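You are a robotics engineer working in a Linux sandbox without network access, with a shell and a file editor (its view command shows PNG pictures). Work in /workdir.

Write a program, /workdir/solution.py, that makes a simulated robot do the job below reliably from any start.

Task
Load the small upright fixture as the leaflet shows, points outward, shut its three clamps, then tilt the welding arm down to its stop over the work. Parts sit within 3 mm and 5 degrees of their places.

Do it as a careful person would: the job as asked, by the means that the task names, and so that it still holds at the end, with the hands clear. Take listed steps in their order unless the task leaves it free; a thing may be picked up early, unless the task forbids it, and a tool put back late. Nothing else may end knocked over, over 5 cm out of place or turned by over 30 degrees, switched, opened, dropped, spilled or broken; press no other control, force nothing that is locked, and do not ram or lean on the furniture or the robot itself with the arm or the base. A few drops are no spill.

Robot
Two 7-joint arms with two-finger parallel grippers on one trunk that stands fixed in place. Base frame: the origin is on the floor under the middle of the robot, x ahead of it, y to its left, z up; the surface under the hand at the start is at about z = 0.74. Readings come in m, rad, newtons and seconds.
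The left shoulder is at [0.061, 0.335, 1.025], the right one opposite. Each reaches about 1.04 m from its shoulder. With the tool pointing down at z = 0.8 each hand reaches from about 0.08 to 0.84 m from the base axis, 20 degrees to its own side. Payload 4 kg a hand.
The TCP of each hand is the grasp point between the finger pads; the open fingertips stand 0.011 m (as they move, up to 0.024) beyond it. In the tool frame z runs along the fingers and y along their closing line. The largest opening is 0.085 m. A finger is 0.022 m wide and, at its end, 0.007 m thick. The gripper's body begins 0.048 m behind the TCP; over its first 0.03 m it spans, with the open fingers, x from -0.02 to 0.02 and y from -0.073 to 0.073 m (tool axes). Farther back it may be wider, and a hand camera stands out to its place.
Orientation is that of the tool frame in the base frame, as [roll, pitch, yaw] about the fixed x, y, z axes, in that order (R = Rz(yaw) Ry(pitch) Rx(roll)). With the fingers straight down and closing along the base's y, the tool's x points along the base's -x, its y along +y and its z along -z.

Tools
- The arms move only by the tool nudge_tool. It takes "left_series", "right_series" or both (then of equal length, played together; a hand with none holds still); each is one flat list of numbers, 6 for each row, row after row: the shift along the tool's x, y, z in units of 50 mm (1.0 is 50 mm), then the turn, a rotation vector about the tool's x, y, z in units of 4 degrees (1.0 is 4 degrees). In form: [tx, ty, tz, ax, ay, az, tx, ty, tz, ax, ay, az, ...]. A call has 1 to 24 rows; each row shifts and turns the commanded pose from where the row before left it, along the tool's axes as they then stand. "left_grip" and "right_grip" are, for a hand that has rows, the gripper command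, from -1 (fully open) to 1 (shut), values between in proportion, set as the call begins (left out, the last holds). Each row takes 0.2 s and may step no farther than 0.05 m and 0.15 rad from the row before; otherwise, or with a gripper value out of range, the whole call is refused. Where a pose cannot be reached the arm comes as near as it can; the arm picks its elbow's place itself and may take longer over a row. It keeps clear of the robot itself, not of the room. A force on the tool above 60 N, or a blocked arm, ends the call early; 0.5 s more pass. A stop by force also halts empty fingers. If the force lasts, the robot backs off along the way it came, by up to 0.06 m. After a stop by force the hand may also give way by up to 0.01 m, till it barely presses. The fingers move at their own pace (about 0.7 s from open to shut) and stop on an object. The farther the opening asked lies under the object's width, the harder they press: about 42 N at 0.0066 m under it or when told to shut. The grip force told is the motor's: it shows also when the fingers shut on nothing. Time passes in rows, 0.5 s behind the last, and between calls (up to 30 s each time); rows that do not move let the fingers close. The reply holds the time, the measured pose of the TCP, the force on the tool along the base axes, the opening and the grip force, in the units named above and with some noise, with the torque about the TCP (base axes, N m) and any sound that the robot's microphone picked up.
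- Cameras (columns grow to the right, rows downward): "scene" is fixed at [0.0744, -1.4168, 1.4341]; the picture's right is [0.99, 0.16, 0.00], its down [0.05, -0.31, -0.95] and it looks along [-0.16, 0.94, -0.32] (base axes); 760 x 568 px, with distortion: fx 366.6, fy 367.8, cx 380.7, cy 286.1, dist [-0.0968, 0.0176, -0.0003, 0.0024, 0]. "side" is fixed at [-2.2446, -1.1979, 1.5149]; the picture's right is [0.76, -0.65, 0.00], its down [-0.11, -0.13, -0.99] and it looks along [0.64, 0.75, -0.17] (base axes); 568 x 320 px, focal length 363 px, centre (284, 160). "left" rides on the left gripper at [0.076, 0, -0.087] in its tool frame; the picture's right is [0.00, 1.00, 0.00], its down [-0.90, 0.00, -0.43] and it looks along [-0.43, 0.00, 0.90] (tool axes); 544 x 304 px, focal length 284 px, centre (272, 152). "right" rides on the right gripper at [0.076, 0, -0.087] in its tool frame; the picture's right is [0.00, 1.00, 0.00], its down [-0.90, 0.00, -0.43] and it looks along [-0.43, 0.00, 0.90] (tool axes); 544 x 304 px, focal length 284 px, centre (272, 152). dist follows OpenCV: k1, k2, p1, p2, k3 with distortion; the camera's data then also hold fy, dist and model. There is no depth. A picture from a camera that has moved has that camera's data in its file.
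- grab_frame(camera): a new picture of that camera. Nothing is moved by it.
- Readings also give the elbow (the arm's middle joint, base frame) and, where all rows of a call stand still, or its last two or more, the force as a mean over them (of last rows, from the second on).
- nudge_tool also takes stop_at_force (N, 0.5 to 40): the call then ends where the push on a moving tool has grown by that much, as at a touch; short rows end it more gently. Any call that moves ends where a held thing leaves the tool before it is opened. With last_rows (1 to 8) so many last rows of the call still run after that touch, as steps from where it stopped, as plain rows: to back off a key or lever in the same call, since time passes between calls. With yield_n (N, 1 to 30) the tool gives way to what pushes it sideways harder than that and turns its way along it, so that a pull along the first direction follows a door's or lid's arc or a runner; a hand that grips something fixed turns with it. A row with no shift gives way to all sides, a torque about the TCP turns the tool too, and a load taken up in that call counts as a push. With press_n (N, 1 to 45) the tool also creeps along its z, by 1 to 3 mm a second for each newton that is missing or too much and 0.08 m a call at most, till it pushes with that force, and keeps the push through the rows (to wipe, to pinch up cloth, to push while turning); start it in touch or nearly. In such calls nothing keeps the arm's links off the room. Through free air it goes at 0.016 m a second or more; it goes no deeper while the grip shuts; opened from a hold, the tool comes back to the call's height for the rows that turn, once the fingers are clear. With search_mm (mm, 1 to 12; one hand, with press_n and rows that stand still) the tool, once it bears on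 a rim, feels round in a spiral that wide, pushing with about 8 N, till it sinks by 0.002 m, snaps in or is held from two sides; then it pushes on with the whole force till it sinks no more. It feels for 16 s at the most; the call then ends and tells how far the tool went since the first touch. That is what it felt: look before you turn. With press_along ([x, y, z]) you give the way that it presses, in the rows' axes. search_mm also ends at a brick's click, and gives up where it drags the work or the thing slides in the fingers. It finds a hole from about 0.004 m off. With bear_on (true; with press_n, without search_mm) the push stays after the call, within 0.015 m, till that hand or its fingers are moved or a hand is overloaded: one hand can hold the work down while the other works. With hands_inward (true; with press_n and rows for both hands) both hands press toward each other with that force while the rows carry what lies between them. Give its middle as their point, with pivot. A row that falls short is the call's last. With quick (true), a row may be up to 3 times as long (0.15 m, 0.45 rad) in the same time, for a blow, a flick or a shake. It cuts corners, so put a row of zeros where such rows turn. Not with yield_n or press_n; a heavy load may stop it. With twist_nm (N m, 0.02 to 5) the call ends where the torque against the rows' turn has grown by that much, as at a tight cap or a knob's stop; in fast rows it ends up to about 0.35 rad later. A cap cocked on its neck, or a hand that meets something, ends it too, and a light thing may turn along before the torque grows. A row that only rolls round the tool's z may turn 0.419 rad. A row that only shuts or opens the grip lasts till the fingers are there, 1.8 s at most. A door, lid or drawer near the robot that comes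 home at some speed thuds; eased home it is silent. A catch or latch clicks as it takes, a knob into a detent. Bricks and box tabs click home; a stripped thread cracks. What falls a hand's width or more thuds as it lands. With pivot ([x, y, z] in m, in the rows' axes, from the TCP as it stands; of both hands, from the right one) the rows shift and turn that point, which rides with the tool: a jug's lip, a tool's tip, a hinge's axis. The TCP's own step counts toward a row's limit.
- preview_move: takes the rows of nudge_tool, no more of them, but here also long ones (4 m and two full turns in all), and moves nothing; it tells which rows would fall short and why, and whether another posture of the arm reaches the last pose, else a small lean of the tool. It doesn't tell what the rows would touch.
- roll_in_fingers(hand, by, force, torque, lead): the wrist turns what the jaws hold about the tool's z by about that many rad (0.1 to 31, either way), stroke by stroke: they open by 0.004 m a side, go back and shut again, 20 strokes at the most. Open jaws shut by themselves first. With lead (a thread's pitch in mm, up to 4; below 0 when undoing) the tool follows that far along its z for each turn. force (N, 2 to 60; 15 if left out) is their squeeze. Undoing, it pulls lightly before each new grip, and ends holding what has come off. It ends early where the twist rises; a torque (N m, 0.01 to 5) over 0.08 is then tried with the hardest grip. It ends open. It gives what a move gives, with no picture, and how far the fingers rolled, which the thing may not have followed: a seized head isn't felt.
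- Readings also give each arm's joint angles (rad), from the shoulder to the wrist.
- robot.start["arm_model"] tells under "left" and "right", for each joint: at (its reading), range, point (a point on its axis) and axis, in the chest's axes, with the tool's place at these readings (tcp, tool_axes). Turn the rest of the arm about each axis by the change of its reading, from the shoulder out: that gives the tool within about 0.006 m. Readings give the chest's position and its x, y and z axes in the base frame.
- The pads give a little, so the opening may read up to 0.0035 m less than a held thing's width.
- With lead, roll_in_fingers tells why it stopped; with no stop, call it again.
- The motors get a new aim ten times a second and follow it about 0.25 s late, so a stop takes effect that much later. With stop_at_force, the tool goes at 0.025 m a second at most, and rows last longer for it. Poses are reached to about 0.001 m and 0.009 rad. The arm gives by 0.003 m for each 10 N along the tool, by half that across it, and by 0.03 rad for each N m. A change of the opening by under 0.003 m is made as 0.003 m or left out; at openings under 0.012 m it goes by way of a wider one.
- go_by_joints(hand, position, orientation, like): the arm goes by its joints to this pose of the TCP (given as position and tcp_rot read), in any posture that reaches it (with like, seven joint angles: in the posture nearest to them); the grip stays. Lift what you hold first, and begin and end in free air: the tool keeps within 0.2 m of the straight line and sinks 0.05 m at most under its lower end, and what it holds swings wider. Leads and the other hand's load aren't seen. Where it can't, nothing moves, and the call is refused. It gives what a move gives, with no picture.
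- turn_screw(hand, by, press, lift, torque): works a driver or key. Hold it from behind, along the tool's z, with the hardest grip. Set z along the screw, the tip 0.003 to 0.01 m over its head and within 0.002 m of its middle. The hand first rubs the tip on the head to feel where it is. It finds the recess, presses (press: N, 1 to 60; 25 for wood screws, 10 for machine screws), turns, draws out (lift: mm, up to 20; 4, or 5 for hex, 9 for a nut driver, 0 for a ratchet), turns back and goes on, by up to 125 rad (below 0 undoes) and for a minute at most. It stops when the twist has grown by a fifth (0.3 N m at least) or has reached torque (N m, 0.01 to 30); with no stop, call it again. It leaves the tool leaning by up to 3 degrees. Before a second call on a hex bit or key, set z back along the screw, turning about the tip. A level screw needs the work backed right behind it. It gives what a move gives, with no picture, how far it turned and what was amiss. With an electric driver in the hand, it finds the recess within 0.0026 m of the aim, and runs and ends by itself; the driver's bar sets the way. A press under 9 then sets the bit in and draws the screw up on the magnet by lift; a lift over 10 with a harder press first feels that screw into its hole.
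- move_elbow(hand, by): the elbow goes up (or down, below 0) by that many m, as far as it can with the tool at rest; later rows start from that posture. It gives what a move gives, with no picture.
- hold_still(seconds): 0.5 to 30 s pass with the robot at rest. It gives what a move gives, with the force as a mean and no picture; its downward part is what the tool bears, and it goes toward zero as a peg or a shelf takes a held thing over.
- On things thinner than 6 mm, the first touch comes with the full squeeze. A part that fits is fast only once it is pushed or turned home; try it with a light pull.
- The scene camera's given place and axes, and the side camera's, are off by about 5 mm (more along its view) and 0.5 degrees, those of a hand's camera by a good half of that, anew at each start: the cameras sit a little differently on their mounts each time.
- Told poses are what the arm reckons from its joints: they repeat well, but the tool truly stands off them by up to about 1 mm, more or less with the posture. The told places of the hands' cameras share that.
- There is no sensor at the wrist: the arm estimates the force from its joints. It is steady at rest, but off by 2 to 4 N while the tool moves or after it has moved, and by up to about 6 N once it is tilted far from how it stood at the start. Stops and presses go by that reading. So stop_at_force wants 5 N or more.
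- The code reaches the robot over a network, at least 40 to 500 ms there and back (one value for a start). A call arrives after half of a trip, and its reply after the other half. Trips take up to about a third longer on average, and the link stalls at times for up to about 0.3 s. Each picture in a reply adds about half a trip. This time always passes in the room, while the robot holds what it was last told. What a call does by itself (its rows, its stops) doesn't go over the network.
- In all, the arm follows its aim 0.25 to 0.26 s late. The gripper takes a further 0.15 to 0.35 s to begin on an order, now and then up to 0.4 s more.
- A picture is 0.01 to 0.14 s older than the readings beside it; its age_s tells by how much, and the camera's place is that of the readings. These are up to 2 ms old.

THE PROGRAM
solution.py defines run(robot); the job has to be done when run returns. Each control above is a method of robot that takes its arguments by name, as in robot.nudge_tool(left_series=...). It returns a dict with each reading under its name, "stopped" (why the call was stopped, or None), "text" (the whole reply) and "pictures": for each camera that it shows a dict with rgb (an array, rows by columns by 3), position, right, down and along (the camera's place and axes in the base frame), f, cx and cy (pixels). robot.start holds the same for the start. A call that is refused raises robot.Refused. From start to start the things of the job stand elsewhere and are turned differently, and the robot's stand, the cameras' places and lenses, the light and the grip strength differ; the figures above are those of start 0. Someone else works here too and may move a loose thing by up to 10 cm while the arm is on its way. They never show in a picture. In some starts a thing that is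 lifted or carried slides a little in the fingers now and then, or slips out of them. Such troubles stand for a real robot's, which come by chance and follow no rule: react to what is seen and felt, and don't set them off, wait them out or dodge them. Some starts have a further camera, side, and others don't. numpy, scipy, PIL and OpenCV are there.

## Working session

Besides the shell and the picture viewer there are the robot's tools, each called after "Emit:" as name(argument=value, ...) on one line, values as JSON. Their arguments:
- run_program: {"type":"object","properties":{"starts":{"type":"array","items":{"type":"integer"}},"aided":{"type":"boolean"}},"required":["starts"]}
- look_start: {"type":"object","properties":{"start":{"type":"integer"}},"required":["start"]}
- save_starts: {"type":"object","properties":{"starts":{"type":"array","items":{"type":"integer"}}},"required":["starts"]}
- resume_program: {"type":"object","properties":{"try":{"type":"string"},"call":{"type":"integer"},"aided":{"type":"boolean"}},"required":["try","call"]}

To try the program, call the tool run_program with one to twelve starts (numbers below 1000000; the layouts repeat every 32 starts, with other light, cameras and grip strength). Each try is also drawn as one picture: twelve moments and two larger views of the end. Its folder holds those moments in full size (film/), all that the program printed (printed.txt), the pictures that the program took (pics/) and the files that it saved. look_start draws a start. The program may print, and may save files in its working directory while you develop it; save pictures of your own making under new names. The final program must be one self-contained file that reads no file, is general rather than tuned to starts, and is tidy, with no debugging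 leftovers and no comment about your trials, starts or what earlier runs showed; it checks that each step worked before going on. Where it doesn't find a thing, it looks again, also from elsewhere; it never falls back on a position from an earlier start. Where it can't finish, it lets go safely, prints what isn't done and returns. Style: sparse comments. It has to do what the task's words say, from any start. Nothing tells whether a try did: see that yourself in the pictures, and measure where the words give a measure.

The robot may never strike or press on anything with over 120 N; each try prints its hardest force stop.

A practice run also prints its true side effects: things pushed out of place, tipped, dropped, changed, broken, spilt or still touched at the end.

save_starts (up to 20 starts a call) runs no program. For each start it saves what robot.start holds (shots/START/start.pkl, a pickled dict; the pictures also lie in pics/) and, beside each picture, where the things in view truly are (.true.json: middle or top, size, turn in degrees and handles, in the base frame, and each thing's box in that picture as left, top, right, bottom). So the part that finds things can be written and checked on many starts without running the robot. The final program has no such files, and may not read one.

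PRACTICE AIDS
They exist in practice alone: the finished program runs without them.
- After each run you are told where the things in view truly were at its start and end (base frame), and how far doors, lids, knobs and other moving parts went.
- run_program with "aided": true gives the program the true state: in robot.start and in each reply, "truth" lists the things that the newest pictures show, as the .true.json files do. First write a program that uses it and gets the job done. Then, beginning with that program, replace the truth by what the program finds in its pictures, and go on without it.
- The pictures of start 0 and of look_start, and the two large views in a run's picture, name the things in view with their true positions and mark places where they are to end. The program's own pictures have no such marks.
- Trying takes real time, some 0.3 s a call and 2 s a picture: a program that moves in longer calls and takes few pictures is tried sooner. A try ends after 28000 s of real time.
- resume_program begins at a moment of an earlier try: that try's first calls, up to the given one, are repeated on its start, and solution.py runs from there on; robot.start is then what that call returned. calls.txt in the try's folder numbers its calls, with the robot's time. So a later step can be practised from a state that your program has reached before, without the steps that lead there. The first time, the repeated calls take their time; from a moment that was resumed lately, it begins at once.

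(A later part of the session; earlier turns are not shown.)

```bash
cd /workdir; cat dev/src/70_handle.py
```

```text
# ---------------------------------------------------------------- moving parts

@dataclass(eq=False)
class Place:
    """Where a part is to stand. It comes in by one of the ways, each a list of offsets, and is let go at one of
    the releases; both come with a cost. A place without a name is a spot on the bench."""
    name: str
    kind: Kind
    pose: np.ndarray
    ways: list
    releases: list
    slack: float = 30.  # how far above its release a part may bear on something
    play: float = 3.  # how far from its pose along x it may stand before it is clamped
    spread: float = 14.  # how far the fingers open
    lean: float = 95.  # how far the hand may lean from the vertical
    part: Part = None

    def fault(self, pose):
        """The distance and the angle by which a part is off this place."""
        offset = carry(pose, self.kind.middle) - carry(self.pose, self.kind.middle)
        return offset, min(apart(pose @ s, self.pose)[1] for s in self.kind.symmetries)

    def take(self, part):
        self.part, part.slot = part, self

    def holds(self, pose):
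        offset, angle = self.fault(pose)
        return (np.abs(offset) < (self.play, 4, 3)).all() and angle < 6


def fixture_slots():
    feet, uprights = [], []
    for name, side in (('right', -1), ('left', 1)):
        nest = shift(0, side * NEST_Y, NEST_Z)
        slanted = [about(nest[:3, 3], turn(y=angle)) for angle in (20, 12)]
        ways = [(0, [shift(-65, side * 9, 18), shift(-2, side * 2.5, 8)]),
                (0.8, [shift(-60, side * 3, 22), shift(0, side, 9)]),
                (0.6, [shift(-75, side * 6, 20) @ slanted[0], shift(-25, side * 3, 9), shift(-2, side * 2, 8)]),
                (1.4, [shift(-85, side * 3, 12) @ slanted[1], shift(-55, side, 6), shift(0, side, 6)])]
        feet.append(Place(name + ' foot', FOOT, nest, ways, [(0, nest)], slack=1.9, spread=8))
        pose = shift(z=5) @ nest @ turn(z=90 - 90 * side)
        ways = [(0, [shift(x, side * 1.5, z) for x, z in ((-70, 1), (-58, 30), (-1.5, 30))])]
        releases = [(0, shift(-0.3, side * 0.7) @ pose)]
        uprights.append(Place(name + ' upright', UPRIGHT, pose, ways, releases, slack=6, play=5, lean=32))
    # The hand only fits between the uprights leaning toward the robot, so the tube is set down on its near edge.
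    releases = [(lean / 40 + abs(x + 7) / 10, shift(x, 0, 79) @ about((-8, 0, -8), turn(y=-lean)))
                for lean in (0, 6, 10, 14, 18, 22) for x in (-3, -5, -7, -9)]
    ways = [(0, [shift(z=155), shift(z=132)])]
    shelf = Place('cross tube', CROSS, shift(-1.6, 0, 79), ways, releases, slack=3, play=11, spread=6, lean=45)
    return [*feet, *uprights, shelf]


class Transfer(namedtuple('Transfer', 'arm grasp pick place release way route', defaults=[()])):
    """A part's move: the grasp in its frame, the tool's pose at the pick, and where and by which way it is let go."""

    @property
    def path(self):
        return [offset @ self.release @ self.grasp for offset in (*self.way, np.eye(4))]

    @property
    def approach(self):
        return [backed(self.pick, CLEAR), self.pick, shift(z=LIFT) @ self.pick]


LIFT = 15
Station = namedtuple('Station', 'place release way')


class Planner(Watch):
    """Chooses arms, grasps and spots on the bench that take a part to its slot, and the routes between them."""

    def __init__(self, robot):
        super().__init__(robot)
        self.failures = []

    def cramp(self, part, tools, steps, width, least):
        """The cost of the hand's nearness to other things over the steps(tools); infinite under the least clearance."""
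        hand, obstacles, gap = hand_boxes(round(width)), self.obstacles([part])[:-1], np.full(len(tools), 12.)
        for poses in steps(tools):
            live = np.flatnonzero(gap > least)
            for batch in np.array_split(live, 1 + len(live) // 1000) if len(live) else ():
                boxes = poses[batch, None] @ hand
                fingers, body = lowest(boxes[:, :10]), lowest(boxes[:, 10:])
                gap[batch] = np.min([gap[batch], gaps(boxes, obstacles, 12), 12 * (fingers > 1), body - 8], 0)
        return np.where(gap > least, 3 / np.maximum(gap, least), np.inf)

    def stretch(self, tools, lean):
        """A first guess at the cost of some tool poses, for each arm."""
        span = np.stack([arm.chain.span(inv(arm.base) @ tools) for arm in self.arms_in_use], -1)
        cost = np.maximum(0, 320 - span) / 60 + np.maximum(0, span - 660) / 80
        for k, arm in enumerate(self.arms_in_use):
            cost[..., k] += 0.2 * arm.parked + self.misgiving(arm, tools)
        able = (span > 258) & (span < 725) & (-tools[..., 2, 2, None] > np.cos(np.radians(lean)))
        return np.where(able, cost, np.inf)

    def misgiving(self, arm, tools):
        """The extra cost of poses near which something has failed before."""
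        return sum(1.5 * (norm((tools - pose) * (60, 60, 60, 1), axis=(-2, -1)) < 20)
                   for other, pose in self.failures if other is arm)

    def picks(self, part, poses, grasps):
        """The costs, by pose, grasp and arm, of taking hold of a part."""
        def steps(tools):
            return tools, backed(tools, CLEAR / 2), backed(tools, CLEAR), shift(z=LIFT) @ tools

        tools = poses[:, None] @ grasps
        costs = self.stretch(tools, 68 if part.kind is FOOT else 53)
        able = np.isfinite(costs).any(2)
        costs[able] += self.cramp(part, tools[able], steps, part.kind.width + 14, 1.2)[:, None]
        return costs

    def stance(self, part, grasps):
        """The pose in which a part is best taken hold of, and the costs of that.
        Fingers that close askew swivel a foot, and roll a lying tube onto an edge."""
        kind, poses = part.kind, [part.pose]
        axis = part.pose[:3, np.ptp(kind.points, axis=0).argmax()]
        if kind is FOOT:
            poses += [part.pose @ turn(z=angle) for angle in (-6, 6, -12, 12, -18, 18, -25, 25)]
        elif abs(axis[2]) < 0.3:
            poses += [shift(z=kind.width / 11) @ about(part.middle, turn(*angle * axis)) @ part.pose
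                      for angle in (-12, 12)]
        costs = self.picks(part, np.array(poses), grasps)
        costs[1:] += 1.6 + np.arange(len(poses) - 1)[:, None, None] // 2 / 3
        best = costs.min((1, 2)).argmin()
        return poses[best], costs[best]

    def puts(self, part, place, grasps):
        """A place's stations and the costs, by station, grasp and arm, of putting a part there and drawing back."""
        more, releases = map(np.array, zip(*place.releases))
        tools = releases[:, None] @ grasps
        reach = self.stretch(tools, place.lean) + more[:, None, None]
        able, stations, costs = np.isfinite(reach).any(2), [], []
        for cost, way in place.ways:
            offsets = dense([offset @ place.pose for offset in way] + [place.pose], 15, 5)[::-1] @ inv(place.pose)
            stations += [Station(place, release, way) for release in releases]
            costs.append(reach + cost)
            costs[-1][able] += self.cramp(part, tools[able], lambda t: (offset @ t for offset in offsets),
                                          part.kind.width + place.spread, 0.5)[:, None]
        return stations, np.concatenate(costs)

    def spots(self, part, goal):
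        """The place made of free spots on the bench, on the way to a goal, at which a part can be set down."""
        kind, free = part.kind, self.free.astype(np.uint8)
        for b in np.concatenate([self.things([part]), self.clutter]):
            corners = np.stack(BENCH_GRID.index(carry(b, CORNERS))[::-1], 1).astype(np.int32)
            cv2.fillConvexPoly(free, cv2.convexHull(corners), 0)
        room, points = cv2.distanceTransform(free, cv2.DIST_L2, 3) * BENCH_GRID.cell, BENCH_GRID.points[::8, ::8]
        cost = np.maximum(0, 85 - room[::8, ::8]) / 40 + np.maximum(0, 135 - brink(points)) / 120
        order = cost + (roundabout(points, part.middle) + roundabout(points, goal - (100, 0, 0))) / 500
        order[(room[::8, ::8] < 36) | (points[..., 0] > 190)] = np.inf
        rests = [max((rest @ s for rest in kind.rests for s in kind.symmetries),
                     key=lambda r: r[2, :3] @ part.pose[2, :3])]
        releases = []
        for _ in range(16):
            k = np.unravel_index(order.argmin(), order.shape)
            if np.isfinite(order[k]):
                poses = (shift(*points[k]) @ turn(z=yaw) @ rest for yaw in range(0, 360, 30)
                         for rest in rests + [np.eye(4)] * (kind is UPRIGHT))
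                topple = np.maximum(0, 110 - brink(points[k])) / 40
                releases += [(cost[k] + topple * (kind is UPRIGHT and pose[2, 2] > 0.9), pose) for pose in poses
                             if room[BENCH_GRID.index(carry(pose, kind.points))].min() > 12]
            order[norm(points - points[k], axis=2) < 60] = np.inf
        if not releases:
            raise NoWay('no free spot on the bench')
        return Place('', kind, np.eye(4), [(0, [shift(z=38)])], releases)

    def plan(self, part, slot):
        """The first transfer on a part's way to its slot, with regrips if need be. Without a slot it is set aside."""
        kind, holder = part.kind, next((arm for arm in self.arms if arm.load is part), None)
        costs, grasps = kind.every_grasp([(np.inf, inv(holder.hold))] if holder else [])
        if holder:
            pose, first = part.pose, np.full((len(grasps), len(self.arms_in_use)), np.inf)
            first[0, self.arms_in_use.index(holder)] = 0
        else:
            pose, first = self.stance(part, grasps)
            first += costs[:, None]
        some, cheapest = np.argsort(first.min(1))[:1 if holder else 20], partial(self.cheapest, part, pose)
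        if not slot:
            aside = self.spots(part, part.middle)
            return cheapest(grasps[some], first[None, some], *self.puts(part, aside, grasps[some]))
        goals, last = self.puts(part, slot, grasps)
        turns, count = np.array(kind.symmetries), len(grasps) // len(kind.symmetries)
        twins = norm((inv(turns)[:, None] @ turns)[:, :, None] - turns, axis=(3, 4)).argmin(2)
        goals = [goal._replace(release=goal.release @ s) for s in inv(turns) for goal in goals]
        last = np.concatenate([last[:, np.add.outer(twin * count, range(count)).ravel()] for twin in twins])
        if direct := cheapest(grasps, first[None], goals, last, 30 if holder else 10):
            return direct
        some = np.unique(np.r_[some, np.argsort(last.min((0, 2)) + costs)[:30], np.argsort(costs)[:24]])
        spots, middle = self.puts(part, self.spots(part, slot.pose[:3, 3]), grasps[some])
        picks = self.picks(part, np.array([spot.release for spot in spots]), grasps[some]) + costs[some, None]
        return cheapest(grasps[some], np.r_[picks, first[None, some]], spots + goals, np.r_[middle, last[:, some]])

    def hemmed_in(self, slot):
        """The loose parts of other kinds that the hand could hardly get at once a slot is filled."""
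        loose = [part for part in self.parts if not part.slot and part.kind is not slot.kind]
        self.parts.append(Part(slot.kind, slot.pose))
        costs = [self.stance(part, part.kind.every_grasp()[1])[1].min() for part in loose]
        log('   hemmed', np.array(costs))  # DEV
        self.parts.pop()
        return [part for part, cost in zip(loose, costs) if cost > 1.8]

    def cheapest(self, part, pose, grasps, picks, stations, puts, bound=999):
        """The first transfer of the best chain, if that costs less than a bound. Spots come first both in picks and in
        stations; then follows the part's own pose in picks, and the goals in stations. Chains are tried out in the
        order of their guessed costs, and what one trial shows corrects the guesses for similar transfers."""
        start, releases = len(picks) - 1, np.array([station.release for station in stations])
        poses, nodes = np.r_[releases[:start], [pose]], np.r_[np.arange(start), np.full(len(stations) - start, -1)]
        ends = np.array([carry(station.way[0] @ station.release, part.kind.middle) for station in stations])
        ahead, edges = np.where(nodes < 0, 0, np.inf), []
        for sources, count in ((range(start), 12), (range(start), 12), ([start], 2000)):
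            known = ahead.copy()
            for k in sources:
                cosine = (releases[:, :3, :3] * poses[k, :3, :3]).sum((1, 2)) / 2 - 0.5
                turning = np.degrees(np.arccos(cosine.clip(-1, 1)))
                way = 3 + roundabout(ends, carry(poses[k], part.kind.middle)) / 350 + turning / 200
                guess = picks[k] + puts + way[:, None, None]
                for arm in range(picks.shape[2]):
                    total = (guess[..., arm] + known[:, None]).ravel()
                    best = np.argpartition(total, min(count, total.size - 1))[:count]
                    edges += [(k, *divmod(n, len(grasps)), arm, guess[..., arm].flat[n])
                              for n in best if np.isfinite(total[n])]
                    if k < start:
                        ahead[k] = min(ahead[k], total.min())
        if not edges:
            return None
        *indices, cost = np.unique(edges, axis=0).T
        source, station, grasp, arm = np.array(indices, int)
        target, stage, trials, effort = nodes[station], np.zeros(len(cost), int), {}, 0
        traits = [(tools[:, :3, [0, 2, 3]] * (1, 1.6, 1 / 130)).reshape(-1, 9)
                  for tools in (poses[source] @ grasps[grasp], releases[station] @ grasps[grasp])]
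        while effort < 700:
            doubted, to_go = cost + (2 - stage) * effort / 120, np.r_[np.full(start + 1, np.inf), 0]
            for _ in range(4):
                np.minimum.at(to_go, source, doubted + to_go[target])
            if to_go[start] > bound:
                break
            chain = []
            while not chain or target[chain[-1]] >= 0:
                onward = source == (target[chain[-1]] if chain else start)
                chain.append(np.where(onward, doubted + to_go[target], np.inf).argmin())
            e = min(chain[::-1], key=lambda e: stage[e])
            if stage[e] == 2:
                log('   chain', effort, [(trials[e].arm.name, trials[e].release[:3, 3].round(), cost[e].round(1)) for e in chain])  # DEV
                return trials[chain[0]]
            held = source[e] == start and self.arms_in_use[arm[e]].load is part
            if stage[e] == 0:
                trials[e] = Transfer(self.arms_in_use[arm[e]], grasps[grasp[e]], poses[source[e]] @ grasps[grasp[e]],
                                     *stations[station[e]])
                surprise, causes = self.try_postures(trials[e], held)
            else:
                trials[e], surprise = self.try_route(part, trials[e], held)
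                causes = (0, 1)
            log('   trial', stage[e], trials[e].arm.name, pp(trials[e].pick @ inv(DOWN)), pp(trials[e].path[-1] @ inv(DOWN)), cost[e].round(1), round(surprise, 1), causes)  # DEV
            likeness = np.exp(-sum(((traits[k] - traits[k][e]) ** 2).sum(1) for k in causes))
            likeness *= (arm == arm[e]) & (stage <= stage[e])
            cost = np.maximum(1, cost + likeness * min(surprise, 4) / 2)
            cost[e] += surprise - min(surprise, 4) / 2
            effort += 1 + stage[e] * (8 if surprise < np.inf else 24)
            stage[e] += 1
        return None

    def least_strain(self, arm, path, from_here=False):
        if from_here:
            return self.strain(arm, arm.joints[None], dense(path, 45, 10), self.surroundings(arm))[0][0]
        postures = self.postures(arm, path, planning=True)
        return postures[0][0] if postures else np.inf

    def try_postures(self, transfer, held):
        """How much more awkward than usual a transfer is for the arm, and at which of its ends."""
        arm, path = transfer.arm, transfer.path
        apiece = 0 if held else self.least_strain(arm, transfer.approach), self.least_strain(arm, path)
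        if max(apiece) == np.inf:
            return np.inf, [np.argmax(apiece)]
        lattice = Lattice(shift(z=30) @ transfer.pick, path[0], np.zeros(3), (0, 0, 1))
        in_one = (self.least_strain(arm, [transfer.pick, *lattice.sketch(turned), *path], held) + k
                  for k, turned in enumerate(lattice.turns))
        return next((total for total in in_one if total < 4 + max(apiece)), 4 + max(apiece)) - 0.7, (0, 1)

    def accessible(self, part, transfer):
        """Whether the open hand can come in from free air to a transfer's pick."""
        arm, lying = transfer.arm, transfer.pick @ inv(transfer.grasp) @ part.kind.boxes
        obstacles = np.r_[self.surroundings(arm, True, [part]), lying]
        return any(any(self.exits(arm, q, transfer.approach[0], obstacles, hand_boxes(part.kind.width + 14)))
                   for _, q in self.postures(arm, transfer.approach, planning=True)[:2])

    def try_route(self, part, transfer, held):
        """A transfer with its route, and how much worse than usual that is."""
        arm, start = transfer.arm, transfer.pick if held else transfer.approach[-1]
        q = [arm.joints] if held else [q for _, q in self.postures(arm, transfer.approach[::-1], planning=True)]
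        if not held and not self.accessible(part, transfer):
            return transfer, np.inf
        route = q and self.route(arm, np.array(q), start, transfer.path, part, inv(transfer.grasp), planning=True)
        if not route:
            return transfer, np.inf
        usual = 0.5 + roundabout(start[:3, 3], transfer.path[0][:3, 3]) / 200 + transfer.path[0][2, 3] / 120
        return transfer._replace(route=route.poses), (route.cost - usual) / 2


def squared(hold):
    """A part's pose in the hand once the pads have centred it and turned its nearest face to them."""
    axis = hold[:3, np.abs(hold[1, :3]).argmax()]
    spin = np.degrees(np.cross(axis * np.sign(axis[1]), (0, 1, 0)))
    hold = about(PADS, turn(*spin)) @ hold
    return shift(y=-hold[1, 3]) @ hold


class Handler(Planner):
    """Picks and places."""

    def pick(self, part, plan):
        """Takes hold of a part, unless it turns out to lie otherwise than the plan assumes."""
        arm, kind, reach = plan.arm, part.kind, inv(part.pose) @ plan.pick
        self.inspect(arm, part, plan.pick, [*plan.approach, *plan.route, *plan.path])
        distance, angle = apart(plan.pick, part.pose @ reach)
        if distance > 6 or angle > 5:
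            return
        arm.grip(kind.width + 14)
        self.travel(arm, plan._replace(pick=part.pose @ reach).approach, [*plan.route, *plan.path])
        self.tag = 'confirm ' + kind.name  # DEV
        if self.locate(part, [self.snap(arm)], 6, glimpse=True) < 0.7 and not part.examined:
            self.draw_back()
            return self.examine(part)
        lying, tool = part.pose, part.pose @ reach
        arm.go([backed(tool, 12)], step=5, touch=10)
        arm.go([backed(tool, 4)], step=3, touch=8, trim=True)
        arm.move([tool], step=2, touch=8, trim=True)
        if apart(arm.tool, tool)[0] > 3:
            raise Setback('the fingers met something')
        arm.grip(0)
        if abs(arm.width - kind.width + 1) > 3:
            raise Lost(part, 'was not between the fingers')
        arm.load, arm.hold, arm.down = part, squared(inv(arm.tool) @ tool @ inv(plan.grasp)), -arm.tool[2, :3]
        rest = arm.tool @ arm.hold
        arm.go([shift(z=LIFT) @ arm.tool], step=5, touch=20)
        self.check_hold(arm)
        slide, pivot = apart(inv(arm.hold) @ shift(*PADS), plan.grasp @ shift(*PADS))
        if slide > 7.5 or pivot > 9:
            self.lower(arm, rest)
            self.let_go(arm, lying, 14)
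            arm.go([backed(arm.tool, CLEAR)], step=5, touch=12)

    def lower(self, arm, release, slack=0.):
        """Lowers the load until it bears on something; returns how far above its release that is."""
        tool, height = release @ inv(arm.hold), arm.load.middle[2] - carry(release, arm.load.kind.middle)[2]
        arm.go([shift(z=height) @ tool], step=3, touch=10)
        stops = [z for z in (height - 4, height - 9, 12, 6) if 5 < z < height - 3]
        for z in sorted(stops, reverse=True) + [-3, -8, -14]:
            for _ in range(3):
                before = arm.tool[2, 3]
                trouble = arm.move([shift(z=z) @ tool], step=2 if before - tool[2, 3] < 45 else 4, touch=7, trim=True)
                arm.mind_load()
                height = arm.tool[2, 3] - tool[2, 3]
                if not trouble or height < slack or before - arm.tool[2, 3] < 0.7:
                    break
            if trouble:
                log('lowered to', round(height, 2))  # DEV
                return height
        arm.hold = inv(tool) @ shift(z=10) @ release
        raise Setback('nothing bears the part')

    @staticmethod
    def let_go(arm, release, spread):
        part, arm.load = arm.load, None
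        part.examined = False
        part.pose = shift(*(part.middle - carry(release, part.kind.middle))[:2]) @ release
        arm.grip(part.kind.width + spread)

    def drop_off(self):
        """Sets a load down right where it is."""
        for arm in self.arms:
            if part := arm.load:
                arm.move([shift(z=-5 - lowest(part.boxes())) @ arm.tool], step=3, touch=7)
                self.let_go(arm, part.pose, 14)
                raise Lost(part, 'had to be set down')

    def refitted(self, plan):
        """The plan for the hold as it now is, if the hand still fits."""
        arm, place = plan.arm, plan.place
        route = [arm.tool, *(pose @ inv(arm.hold @ plan.grasp) for pose in plan.route[1:])]
        plan = plan._replace(grasp=inv(arm.hold), route=route)
        same_way = replace(place, ways=[(0, plan.way)], releases=[(0, plan.release)])
        return plan if np.isfinite(self.puts(arm.load, same_way, plan.grasp[None])[1]).any() else None

    def passable(self, plan):
        """Whether the arm, as it now stands with its load, can go a plan's route and path."""
        arm = plan.arm
        gap = gaps(dense(plan.route, 10, 3)[:, None] @ arm.boxes(), self.surroundings(arm), 9)
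        clear = gap.min() > min(3, gap[0] - 1, gap[-1] - 1)
        return clear and self.least_strain(arm, [*plan.route, *plan.path], from_here=True) < np.inf

    def put(self, plan):
        """Brings the load to its place and lets go, unless it has slid so far that the plan no longer holds."""
        arm, place, part = plan.arm, plan.place, plan.arm.load
        self.drive(arm, plan.route)
        for k in range(len(plan.way)):
            if k:
                arm.go([plan.path[k]], step=5, touch=10)
            if 0 < k < len(plan.way) - 1 and arm.dangling:
                continue
            self.check_hold(arm)
            if (plan := self.refitted(plan)) is None:
                return
            if apart(arm.tool, plan.path[k])[0] > 2:
                arm.go([plan.path[k]], step=4, touch=10)
        for x, y in [(0, 0), (0, 0), (0, 1.3), (0, -1.3), (1.3, 0), (-1.3, 0)]:
            if self.lower(arm, shift(x, y) @ plan.release, place.slack * bool(place.name)) < place.slack:
                break
            arm.go([shift(z=12) @ arm.tool], step=4)
            self.check_hold(arm)
        else:
            arm.go([plan.way[-1] @ plan.release @ inv(arm.hold)], step=5, touch=15)
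            raise Setback(f'the {part.kind.name} does not go home')
        self.let_go(arm, plan.release, place.spread)
        if place.name:
            place.take(part)
        arm.go([offset @ arm.tool for offset in plan.way[::-1]], step=5, touch=12)
        if place.name:
            self.settle(arm, place)

    def settle(self, arm, slot):
        """Checks how a part stands in its slot after it was let go."""
        self.tag = 'settle ' + slot.kind.name  # DEV
        slot.part.pose = shift(*(slot.part.middle - carry(slot.pose, slot.kind.middle))[:2]) @ slot.pose
        self.check_slot(slot, [self.snap(arm)], glimpse=True)

    def sits(self, slot, views, glimpse=False):
        """Whether a slot's part sits right. If the views leave a doubt, a closer look from two sides decides."""
        part, expected = slot.part, slot.part.pose
        with suppress(Lost):
            self.locate(part, views, 4, tilt=1, shade=0.7, glimpse=glimpse)
            log('slot', slot.name, *slot.fault(part.pose))  # DEV
            if slot.holds(part.pose):
                return True
        part.pose = expected
        self.examine(part)
        log('slot again', slot.name, *slot.fault(part.pose))  # DEV
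        return slot.holds(part.pose)

    def check_slot(self, slot, views, glimpse=False):
        if not self.sits(slot, views, glimpse):
            slot.part.slot = slot.part = None
            raise Setback(f'the {slot.name} does not sit right')
```

```bash
cd /workdir; cat dev/src/80_job.py; cat dev/build.py; cat dev/tslip.py
```

```text
# ---------------------------------------------------------------- the job

class Job(Handler):
    def __init__(self, robot):
        super().__init__(robot)
        self.slots, self.intent, self.lost = fixture_slots(), None, None
        self.checked = self.clamped = False

    def next_transfer(self, slot):
        """The part to be moved for a slot's sake, and its transfer."""
        held = [arm.load for arm in self.arms if arm.load]
        loose = sorted((p for p in self.parts if p.kind is slot.kind and not p.slot),
                       key=lambda p: self.remoteness(p, slot))
        intent, self.intent = self.intent, None
        if held and intent and (plan := self.refitted(intent)) and self.passable(plan):
            return held[0], plan
        if held:
            wishes = [(held[0], slot)] * (held[0].kind is slot.kind) + [(held[0], None)]
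        else:
            wishes = [(part, None) for part in self.hemmed_in(slot) if slot.kind is UPRIGHT]
            wishes += [(part, slot) for part in loose]
            wishes += [(other, None) for part in loose for other in self.parts
                       if other is not part and not other.slot and gaps(other.boxes()[None], part.boxes(), 60)[0] < 50]
        for part, goal in wishes:
            if plan := self.plan(part, goal):
                return part, plan
        self.drop_off()
        for part in loose:
            self.examine(part)
        raise NoWay(f'no way to move the {slot.kind.name} on')

    def fill(self, slot):
        """One step toward having a slot's part in it."""
        part, plan = self.next_transfer(slot)
        log('PUT' if plan.arm.load else 'PICK', slot.name, plan.arm.name, plan.place.name or None, 0, pp(plan.pick @ inv(DOWN)), pp(plan.release))  # DEV
        pose = plan.path[-1] if plan.arm.load else plan.pick
        try:
            if plan.arm.load:
                self.put(plan)
            else:
                self.pick(part, plan)
                self.intent = plan.arm.load and plan
        except Setback as setback:
            self.failures += [(plan.arm, pose)] * (4 if isinstance(setback, NoWay) else 1)
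            raise

    @staticmethod
    def remoteness(part, slot):
        return norm(part.middle - slot.pose[:3, 3]) - 10 * part.middle[2]

    def overview(self):
        """Views of all the parts in the fixture from two sides."""
        self.tag = 'check'  # DEV
        points = np.concatenate([carry(slot.pose, [(-15, 0, 0), 2 * slot.kind.middle - (15, 0, 0)])
                                 for slot in self.slots])
        return [self.look_with_either(points, 330, heading=heading, elevation=42) for heading in (20, -20)]

    def check_loaded(self):
        views, self.checked = self.overview(), True
        for slot in self.slots[:1:-1]:
            self.check_slot(slot, views)

    def check_clamped(self):
        for slot in self.slots[2:]:
            slot.part.pose, slot.play = slot.pose, 4
        views = self.overview()
        with suppress(Lost):
            self.clamped = all(self.sits(slot, views) for slot in self.slots[2:])
        if not self.clamped:
            raise Setback('a tube does not lie against its stop')

    def choose(self, paths, width, lever):
        """The roomiest and easiest of some (cost, path) for the hand at a lever, and the arm for it."""
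        obstacles, best = self.obstacles([lever]), (np.inf, None, None)
        for cost, path in paths:
            gap = gaps(dense(path, 10, 5)[:, None] @ hand_boxes(width), obstacles, 15).min()
            for arm in self.arms_in_use if gap > 3 else ():
                total = cost + 6 / gap + 0.5 * arm.parked + self.misgiving(arm, path[0])
                if total < best[0]:
                    best = min(best, (total + self.least_strain(arm, path), arm, path), key=lambda option: option[0])
        if best[1] is None:
            raise NoWay(f'the {lever.name} is out of reach')
        self.failures.append((best[1], best[2][0]))
        return best[1:]

    def shut(self, lever):
        """Pushes a clamp's grip round with the closed fingertips until it has snapped over and bears on its stop."""
        def tool(tips, lean, yaw):
            return shift(*tips) @ turn(y=-lean) @ turn(z=yaw) @ DOWN @ shift(z=-tip(0))

        angles, paths = np.arange(-10, 112, 10), []
        for lean in (0, 12, 24):
            if lever is self.clamps[2]:
                arc = [carry(lever.pose(a), (42, -15, 0)) for a in angles[1:]]
                paths += [(lean / 20, [tool(p, lean, yaw) for p in [arc[0] + (18, 0, 0), *arc, arc[-1] - (2, 0, 4)]])
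                          for yaw in (90, -90)]
            else:
                arc = [carry(lever.pose(a), (46, -20, 0)) - (0, 0, 10) for a in angles]
                way = -np.sign(lever.hinge[1, 3])
                paths += [(abs(lean - 12) / 40 + abs(share - 0.7) + flip / 300,
                           [tool(p, lean, flip + way * share * (a + 10)) for p, a in zip(arc, angles)])
                          for share in (0.7, 0.45) for flip in (0, 180)]
        arm, path = self.choose([(cost, [backed(path[0], 45), *path]) for cost, path in paths], 0, lever)
        self.travel(arm, path)
        self.tag = 'before ' + lever.name  # DEV
        self.snap(arm)
        arm.grip(0)
        arm.go(path[1:2], step=5, touch=10)
        if not arm.move(path[2:-3], step=4, touch=25):
            arm.move(path[-3:], step=2, touch=10)
        reached = min(range(len(path)), key=lambda k: apart(path[k], arm.tool)[0])
        lever.angle = min(lever.travel, 10 * reached)
        back = path[max(1, min(reached - 1, len(path) - 5))]
        arm.go([back, backed(back, 45)], step=8, touch=20)
        lever.angle = self.lever_angle(arm, lever)
        lever.home = lever.angle > lever.travel - 10

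    def tilt(self, lever):
        """Leads the welding arm by its handle down to its stop."""
        def tool(angle, lean, share, yaw):
            return shift(*lever.grip(angle)) @ turn(y=-lean - share * angle) @ turn(z=yaw) @ DOWN @ shift(z=-8)

        angles = [lever.angle, *np.arange(lever.angle + 4, 48, 4), max(48, lever.angle), 58]
        paths = [(abs(share - 0.5) + abs(lean - 10) / 60 + yaw / 300, [tool(a, lean, share, yaw) for a in angles])
                 for lean in (-10, 0, 10, 22, 35) for share in (0.7, 0.5, 0.3) for yaw in (0, 180)]
        arm, path = self.choose([(cost, [backed(path[0], 55), *path]) for cost, path in paths], 50, lever)
        self.travel(arm, path)
        arm.grip(50)
        self.tag = 'before ' + lever.name  # DEV
        self.snap(arm)
        arm.go(path[1:2], step=5, touch=10)
        arm.grip(0)
        gripped = 19 < arm.width < 30
        borne = gripped and (arm.move(path[2:-1], step=5, touch=20) or arm.move(path[-1:], step=2, touch=11))
        borne = borne and arm.width > 21
        x, y, _ = carry(inv(lever.hinge), carry(arm.tool, (0, 0, 8)))
        lever.angle = felt = math.degrees(math.atan2(y, x))
        arm.grip(50)
        arm.go([backed(arm.tool, 55)], step=8, touch=20)
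        lever.angle = self.lever_angle(arm, lever)
        log('felt', felt)  # DEV
        lever.home = bool(borne) and felt > lever.travel - 2 and lever.angle > lever.travel - 4

    def to_do(self):
        """The steps that remain, in the leaflet's order."""
        steps = [(f'find the {self.lost.kind.name}', self.search)] if self.lost else []
        steps += [(f'load the {slot.name}', partial(self.fill, slot)) for slot in self.slots if not slot.part]
        steps += [('check the loaded parts', self.check_loaded)] * (not self.checked)
        steps += [(f'shut the {lever.name}', partial(self.shut, lever)) for lever in self.clamps if not lever.home]
        steps += [('check the clamped parts', self.check_clamped)] * (not self.clamped)
        return steps + [('tilt the welding arm', partial(self.tilt, self.welder))] * (not self.welder.home)

    def forget(self, part):
        """Lets go of a part that has been moved or has fallen; till it is found the hands keep above it."""
        for arm in self.arms:
            if not arm.parked and arm.width < part.kind.width + 8:
                arm.grip(part.kind.width + 14)
        self.draw_back()
        self.parts.remove(part)
        if part.slot:
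            part.slot.part = None
        self.lost, self.floor = part, FLOOR + np.ptp(part.kind.points[:, 2])

    def search(self):
        seats = [slot for slot in self.slots if slot.kind is self.lost.kind and not slot.part]
        self.find_again(self.lost, [self.lost.pose, *(slot.pose for slot in seats)])
        self.lost, self.floor, found = None, FLOOR, self.parts[-1]
        for slot in seats:
            if found.kind is not FOOT and slot.holds(found.pose):
                slot.take(found)

    def work(self):
        views = self.find_fixture()
        self.find_parts(views)
        self.map_bench(views)
        tries = Counter()
        while self.to_do():
            name, step = self.to_do()[0]
            tries[name] += 1
            if tries[name] > (40 if name.startswith(('load', 'find')) else 4):
                return
            try:
                step()
            except Lost as lost:
                print(f'{name}: {lost}')
                log('SETBACK', lost)  # DEV
                self.forget(lost.part)
            except SETBACKS as setback:
                print(f'{name}: {setback}')
                log('SETBACK', setback, __import__('traceback').format_exc() * (not isinstance(setback, Setback)))  # DEV
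                tries[name] += 3 * name.startswith(('load', 'find'))
                self.draw_back()

    def leave(self):
        """Sets down what is still held and takes both hands out of the way."""
        for arm in sorted(self.arms_in_use, key=lambda arm: arm.parked):
            for _ in range(3):
                with suppress(*SETBACKS):
                    if arm.load and (plan := self.plan(arm.load, None)):
                        self.put(plan)
            with suppress(*SETBACKS):
                self.drop_off()
            with suppress(*SETBACKS):
                self.draw_back()
                self.park(arm)


def run(robot):
    job = Job(robot)
    try:
        job.work()
    except (Missing, *SETBACKS) as trouble:
        print(trouble)
        log('GIVING UP', trouble)  # DEV
    except Exception:  # DEV
        save_shots(robot)  # DEV
        raise  # DEV
    job.leave()
    left = [name for name, _ in job.to_do()]
    print(f"Not done: {', '.join(left)}." if left else 'The fixture is loaded and clamped, the welding arm is down.')
    save_shots(robot)  # DEV
import sys,glob,re
# build.py [final] [extra files...]
args=sys.argv[1:]; final='final' in args; extra=[a for a in args if a.endswith('.py') and not a.startswith('out=')]
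out=[a[4:] for a in args if a.startswith('out=')]; out=out[0] if out else '/workdir/solution.py'
parts=[]
for f in sorted(glob.glob('/workdir/dev/src/*.py')):
    t=open(f).read().strip('\n')
    if t.startswith('    '): parts[-1]+='\n\n'+t
    else: parts.append(t)
if not final: parts.insert(1,open('/workdir/dev/hook.py').read().strip('\n'))
if not final: extra.insert(0,'/workdir/dev/truthutil.py')
parts+=[open(f).read().strip('\n') for f in extra]
s='\n\n\n'.join(parts)+'\n'
if final: s=''.join(l for l in s.splitlines(True) if not l.rstrip().endswith('# DEV'))
open(out,'w').write(s); print(out,len(s.splitlines()),'lines')
import numpy as np
W = 17.5
def run(robot):
    h = 'left'
    def show(r, what):
        ups = [(np.round(np.array(t['centre']) * 1000, 1), t['tilt']) for t in r.get('truth', []) if t['name'] == 'pointed upright']
        print(what, round(r['time'], 1), np.round(np.array(r[h + '_position']) * 1000, 1), round(r[h + '_opening'] * 1000, 1), r.get(h + '_grasp_force'), r['stopped'], ups)
    def go(rows, **k):
        r = robot.nudge_tool(**{h + '_series': np.ravel(rows).tolist()}, **k); show(r, 'move'); return r
    go(np.zeros((5, 6)), **{h + '_grip': 1 - 2 * W / 85})
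    go([[0, 0, -3.75 / 50, 0, 0, 0]] * 4, stop_at_force=20)
    robot.hold_still(seconds=0.5); robot.grab_frame(camera=h)
    r = go([[1 / 50, 0, -4.1 / 50, 0, 0, 0]] * 5)
    if not r['stopped']:
        r = go([[6 / 50, 0, 0, 0, 0, 0]] * 8)
    show(robot.hold_still(seconds=1), 'rest')
    go(np.zeros((5, 6)), **{h + '_grip': 1 - 2 * 39 / 85})
    show(robot.hold_still(seconds=1), 'end')
```

```bash
cd /workdir; cat dev/hook.py dev/truthutil.py dev/sub.py dev/lg.sh; grep -n "part upright\|locate upright\|SETBACK\|cand upright" runs/019_start69/log.txt | tail -40 | cut -c1-260
```

```text
import pickle as _pickle, time as _time
np.set_printoptions(precision=2, suppress=True, linewidth=200, legacy='1.25')
_LOG = [None]
_SHOTS = []
_T0 = _time.process_time()
_N = [0]
def log(*a, **k):
    if _LOG[0] is None:
        _LOG[0] = open('log.txt', 'w')
    print(*a, **k, file=_LOG[0], flush=True)
def pp(T):
    return '%s %s' % (np.round(T[:3, 3], 1), np.round(np.degrees(roll_pitch_yaw(T)), 1))
def log_call(arm, control, arguments, reply):
    _N[0] += 1
    extra = [l for l in reply['text'].split('\n') if l.strip() and not l.startswith(('left_', 'right_', 'time', 'chest', 'left joints', 'right joints', 'truth'))]
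    a = {k: (len(v) // 6 if k.endswith('series') else v) for k, v in arguments.items() if k not in ('position', 'orientation', 'like')}
    if control == 'grab_frame':
        log('   #%d grab %s' % (_N[0], arm.name)); return
    log('   #%d t=%.0f cpu=%.0f %s %s -> %s w=%.1f F=%s' % (_N[0], reply.get('time', 0), _time.process_time() - _T0, control[:5], a, pp(arm.tool @ inv(DOWN)), arm.width, arm.force), (reply['stopped'] or '')[:90], load_err(arm), str(extra)[:300] if extra else '')
def keep_shot(cell, view):
    arm = view.arm
    _SHOTS.append(dict(hand=arm.name, pic=arm.readings['pictures'][arm.name], truth=arm.readings.get('truth'), tag=getattr(cell, 'tag', ''), call=_N[0],
        last={k: v for k, v in arm.readings.items() if k not in ('pictures', 'truth', 'arm_model')}, base=arm.mean_base, lens=arm.lens, wood=arm.wood,
        load=None if arm.load not in cell.parts else cell.parts.index(arm.load), hold=arm.hold, parts=[(p.kind.name, p.pose, p.slot is not None) for p in cell.parts],
        levers=[l.angle for l in (*cell.clamps, cell.welder)]))
    log('   shot', len(_SHOTS) - 1, getattr(cell, 'tag', ''))
def save_shots(robot):
    _pickle.dump((robot.start, _SHOTS), open('shots.pkl', 'wb'))
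def log_truth(cell, part):
    truth = cell.arms[0].readings.get('truth')
    if not truth: return ''
    e = truth_err(part, truth, truth_base(cell.robot.start['truth']))
    return 'ERR %s' % (None if e is None else np.round(e, 1))
def load_err(arm):
    truth = arm.readings.get('truth')
    if not truth or arm.load is None: return ''
    e = truth_err(arm.load, truth, truth_base(arm.robot.start['truth']))
    return 'LOAD %s' % (None if e is None else np.round(e, 1))
def truth_base(truth):
    T = {t['name']: t for t in truth}
    m, w = T['middle fixture clamp lever'], T['welding arm']
    yaw = np.degrees(np.arctan2(m['axis'][1], m['axis'][0])) - 90
    yaw = 15 * round(yaw / 15) if abs(yaw - 15 * round(yaw / 15)) < 1 else yaw
    R = turn(z=yaw)
    o = (np.array(m['pivot']) * 1000 - carry(R, (-74, 0, 87)) + np.array(w['pivot']) * 1000 - carry(R, (125, 8, 85))) / 2
    return inv(shift(*o) @ R)
def lever_now(cell):
    return {t['name'][:6]: t['now'] for t in cell.arms[0].readings.get('truth', []) if 'now' in t and 'plunger' not in t['name']}
KINDS = {'spigot foot': FOOT, 'pointed upright': UPRIGHT, 'short cross tube': CROSS}
def truth_err(part, truth, B):
    c = [(norm(carry(B, np.array(t['centre']) * 1000) - part.middle), t) for t in truth if KINDS.get(t['name']) is part.kind]
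    if not c: return None
    t = min(c, key=lambda i: i[0])[1]
    d = part.middle - carry(B, np.array(t['centre']) * 1000)
    P = inv(B) @ part.pose
    if part.kind is UPRIGHT and t['tilt'] > 45: a = (np.degrees(np.arctan2(P[1, 2], P[0, 2])) - t['yaw'] - 90 + 180) % 360 - 180
    elif part.kind is CROSS: a = (np.degrees(np.arctan2(P[1, 1], P[0, 1])) - t['yaw'] + 90) % 180 - 90
    else: a = (np.degrees(np.arctan2(P[1, 0], P[0, 0])) - t['yaw'] + 45) % 90 - 45
    return np.r_[d, a, t['tilt']]
def sub(f,a,b,n=1):
    f='/workdir/dev/src/'+f if '/' not in f else f
    s=open(f).read(); assert s.count(a)>=1,(f,a); assert n==0 or s.count(a)==n,(f,a,s.count(a)); open(f,'w').write(s.replace(a,b))
#!/bin/bash
# lg.sh folder : condensed log
grep -vE "hold_ |^   shot|^register|   cand|grab |go_by|^   #.*nudge|   trial|   route|   swung|   fits|   hemmed|^clutter|^calibrate|^part " $1/log.txt | sed -E 's/ +/ /g; s/\[ /[/g; s/ \]/]/g' | cut -c1-${2:-170}
715:   cand upright [ 54.8 441.3  12.5] [90.  -0.  11.4] [(0.9, 0.56), (0.93, 0.59), (0.92, 0.57), (0.94, 0.59), (0.8, 0.52), (0.99, 0.61), (0.94, 0.52), (0.94, 0.56)] 76
717:part upright [-20.3 284.    0.9] [  0.    0.2 -87.3] ERR [0.7 0.7 0.8 2.7 0. ]
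735:locate upright [ 0.01 -0.46 -0.36 -0.23 -0.1   0.09] 0.77 159 [42, 42, 38, 34, 34, 26, 40, 40, 42, 42, 29] 0 [-20.8 284.    0.5] [ -0.2   0.1 -87.2] ERR [0.6 0.8 0.4 2.8 0. ]
774:locate upright [ 0.28  1.13  0.01  0.06 -0.03 -4.13] 0.77 53 [11, 11, 14, 12, 3, 14, 2, 3, 4, 11, 8] 0 [-19.7 283.8   0.5] [ -0.2   0.1 -91.3] ERR [ 1.6  0.7  0.4 -1.3  0. ]
784:locate upright [ 0.19 -0.23 -0.06  0.   -0.05  0.86] 0.81 64 [19, 20, -3, 7, 5, 15, -9, 4, -3, -4, -8] 0 [-19.9 283.6   0.5] [ -0.2   0.  -90.5] ERR [ 1.4  0.6  0.4 -0.5  0. ]
832:locate upright [-0.34  0.05  0.   -0.02  0.2   0.02] 0.79 29 [9, 11, 6, 8, 10, 5, 8, 7, 7, 7, 10] 0 [  0.2 -75.8  34.8] [  -0.     0.2 -180. ] ERR [-0.2  0.2 -1.3  0.   0. ]
854:locate upright [ 0.95 -0.09  0.32 -0.06 -0.12  0.01] 0.55 85 [3, 5, -6, -4, 2, 5, 4, 3, 4, -5, 2] 0.15 [ 55.1 442.3  12.4] [89.9 -0.  11.2] ERR [  0.    1.1   0.5 -90.8  90. ]
864:locate upright [ 1.57 -0.01  0.01  0.03 -0.57 -0.01] 0.83 25 [7, 8, 7, 6, 7, 7, 8, 8, 8, 6, 8] 0 [ 56.7 442.6  12.4] [90.  -0.  10.7] ERR [  0.7   1.2   0.5 -91.3  90. ]
912:locate upright [ 0. -2.  0.  0.  0. 94.] 0.0 41 [-27, -20, -20, -20, -20, -20, -28, -20, -20, -21, -28] 0 [-52.  257.9   0. ] [-0. -0. 94.] ERR [-52.  333.9 -36.1   4.    0. ]
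913:SETBACK the upright is not where it was
921:   cand upright [-107.   149.    12.5] [-90.   -0.  174.8] [(0.59, 0.24), (0.61, 0.32), (0.61, 0.28), (0.6, 0.29), (0.57, 0.29), (0.58, 0.33), (0.61, 0.27), (0.68, 0.3)] 91
922:   cand upright [-101.4  190.6   12.5] [-175.9   90.    87.3] [(0.58, 0.28), (0.64, 0.4), (0.62, 0.29), (0.57, 0.27), (0.58, 0.31), (0.58, 0.25), (0.64, 0.23), (0.65, 0.31)] 85
940:   cand upright [-109.   143.    12.5] [ -73.8   90.  -170.5] [(0.91, 0.35), (0.94, 0.44), (0.92, 0.33), (0.94, 0.4), (0.9, 0.36), (0.94, 0.42), (0.93, 0.29), (0.94, 0.42)] 53
958:   cand upright [-85.2 191.9  12.5] [-90.    0.  170.6] [(0.58, 0.23), (0.58, 0.22), (0.58, 0.24), (0.58, 0.3), (0.53, 0.22), (0.56, 0.23), (0.64, 0.19), (0.64, 0.22)] 56
975:   cand upright [-106.4  138.3   12.5] [-90.  -0. 175.] [(0.58, 0.17), (0.6, 0.22), (0.61, 0.27), (0.6, 0.23), (0.56, 0.16), (0.56, 0.26), (0.61, 0.19), (0.65, 0.22)] 85
976:   cand upright [-103.9  174.8   12.5] [-90.   -0.  175.5] [(0.6, 0.16), (0.61, 0.24), (0.6, 0.2), (0.6, 0.26), (0.56, 0.18), (0.57, 0.27), (0.65, 0.16), (0.65, 0.22)] 87
984:   cand upright [-101.5  138.9   12.5] [-90.   -0.  171.6] [(0.55, 0.22), (0.53, 0.23), (0.53, 0.22), (0.54, 0.22), (0.52, 0.21), (0.49, 0.25), (0.58, 0.26), (0.6, 0.23)] 76
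985:   cand upright [-96.5 179.1  12.5] [-90.   -0.  171.9] [(0.62, 0.23), (0.63, 0.24), (0.61, 0.21), (0.61, 0.2), (0.59, 0.19), (0.56, 0.22), (0.65, 0.2), (0.65, 0.23)] 72
1002:   cand upright [-114.2  -17.9   12.5] [ 90.    0.  173.8] [(0.82, 0.42), (0.86, 0.45), (0.85, 0.43), (0.86, 0.47), (0.83, 0.69), (0.87, 0.46), (0.89, 0.45), (0.86, 0.46)] 24
1003:   cand upright [446.6 428.7  12.5] [-90.  -0.  86.] [(0.67, 0.0), (0.68, 0.0), (0.42, 0.14), (0.68, 0.0), (0.58, 0.01), (0.68, 0.0), (0.72, 0.0), (0.68, 0.0)] 10
1036:   cand upright [-124.5  -21.    12.5] [-90.   0.  -8.] [(0.6, 0.3), (0.57, 0.35), (0.59, 0.36), (0.58, 0.3), (0.56, 0.33), (0.54, 0.32), (0.63, 0.39), (0.64, 0.34)] 60
1045:   cand upright [-111.1   22.1   12.5] [-90.   -0.   -6.3] [(0.49, 0.45), (0.47, 0.41), (0.48, 0.45), (0.48, 0.45), (0.49, 0.45), (0.46, 0.42), (0.51, 0.45), (0.48, 0.43)] 71
1062:   cand upright [-107.   151.2   12.5] [-90.    0.  173.3] [(0.63, 0.41), (0.63, 0.41), (0.63, 0.37), (0.63, 0.4), (0.59, 0.39), (0.6, 0.4), (0.65, 0.36), (0.68, 0.39)] 92
1063:   cand upright [-103.1  184.    12.5] [-90.    0.  173.3] [(0.65, 0.42), (0.65, 0.38), (0.64, 0.39), (0.64, 0.37), (0.61, 0.42), (0.6, 0.36), (0.7, 0.37), (0.7, 0.38)] 89
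1071:   cand upright [-102.5  179.2   12.5] [-90.   -0.  173.8] [(0.86, 0.44), (0.88, 0.42), (0.86, 0.46), (0.82, 0.43), (0.86, 0.45), (0.72, 0.5), (0.86, 0.45), (0.93, 0.36)] 42
1072:   cand upright [-107.   149.    12.5] [-90.   -0.  174.8] [(0.59, 0.24), (0.61, 0.32), (0.61, 0.28), (0.6, 0.29), (0.57, 0.29), (0.58, 0.33), (0.61, 0.27), (0.68, 0.3)] 91
1073:   cand upright [-101.4  190.6   12.5] [-175.9   90.    87.3] [(0.58, 0.28), (0.64, 0.4), (0.62, 0.29), (0.57, 0.27), (0.58, 0.31), (0.58, 0.25), (0.64, 0.23), (0.65, 0.31)] 85
1074:   cand upright [-109.   143.    12.5] [ -73.8   90.  -170.5] [(0.91, 0.35), (0.94, 0.44), (0.92, 0.33), (0.94, 0.4), (0.9, 0.36), (0.94, 0.42), (0.93, 0.29), (0.94, 0.42)] 53
1075:   cand upright [-85.2 191.9  12.5] [-90.    0.  170.6] [(0.58, 0.23), (0.58, 0.22), (0.58, 0.24), (0.58, 0.3), (0.53, 0.22), (0.56, 0.23), (0.64, 0.19), (0.64, 0.22)] 56
1076:   cand upright [-106.4  138.3   12.5] [-90.  -0. 175.] [(0.58, 0.17), (0.6, 0.22), (0.61, 0.27), (0.6, 0.23), (0.56, 0.16), (0.56, 0.26), (0.61, 0.19), (0.65, 0.22)] 85
1077:   cand upright [-103.9  174.8   12.5] [-90.   -0.  175.5] [(0.6, 0.16), (0.61, 0.24), (0.6, 0.2), (0.6, 0.26), (0.56, 0.18), (0.57, 0.27), (0.65, 0.16), (0.65, 0.22)] 87
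1078:   cand upright [-101.5  138.9   12.5] [-90.   -0.  171.6] [(0.55, 0.22), (0.53, 0.23), (0.53, 0.22), (0.54, 0.22), (0.52, 0.21), (0.49, 0.25), (0.58, 0.26), (0.6, 0.23)] 76
1079:   cand upright [-96.5 179.1  12.5] [-90.   -0.  171.9] [(0.62, 0.23), (0.63, 0.24), (0.61, 0.21), (0.61, 0.2), (0.59, 0.19), (0.56, 0.22), (0.65, 0.2), (0.65, 0.23)] 72
1080:   cand upright [-114.2  -17.9   12.5] [ 90.    0.  173.8] [(0.82, 0.42), (0.86, 0.45), (0.85, 0.43), (0.86, 0.47), (0.83, 0.69), (0.87, 0.46), (0.89, 0.45), (0.86, 0.46)] 24
1081:   cand upright [446.6 428.7  12.5] [-90.  -0.  86.] [(0.67, 0.0), (0.68, 0.0), (0.42, 0.14), (0.68, 0.0), (0.58, 0.01), (0.68, 0.0), (0.72, 0.0), (0.68, 0.0)] 10
1082:   cand upright [-124.5  -21.    12.5] [-90.   0.  -8.] [(0.6, 0.3), (0.57, 0.35), (0.59, 0.36), (0.58, 0.3), (0.56, 0.33), (0.54, 0.32), (0.63, 0.39), (0.64, 0.34)] 60
1083:   cand upright [-111.1   22.1   12.5] [-90.   -0.   -6.3] [(0.49, 0.45), (0.47, 0.41), (0.48, 0.45), (0.48, 0.45), (0.49, 0.45), (0.46, 0.42), (0.51, 0.45), (0.48, 0.43)] 71
1084:   cand upright [-107.   151.2   12.5] [-90.    0.  173.3] [(0.63, 0.41), (0.63, 0.41), (0.63, 0.37), (0.63, 0.4), (0.59, 0.39), (0.6, 0.4), (0.65, 0.36), (0.68, 0.39)] 92
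1085:   cand upright [-103.1  184.    12.5] [-90.    0.  173.3] [(0.65, 0.42), (0.65, 0.38), (0.64, 0.39), (0.64, 0.37), (0.61, 0.42), (0.6, 0.36), (0.7, 0.37), (0.7, 0.38)] 89
1086:   cand upright [-102.5  179.2   12.5] [-90.   -0.  173.8] [(0.86, 0.44), (0.88, 0.42), (0.86, 0.46), (0.82, 0.43), (0.86, 0.45), (0.72, 0.5), (0.86, 0.45), (0.93, 0.36)] 42
```

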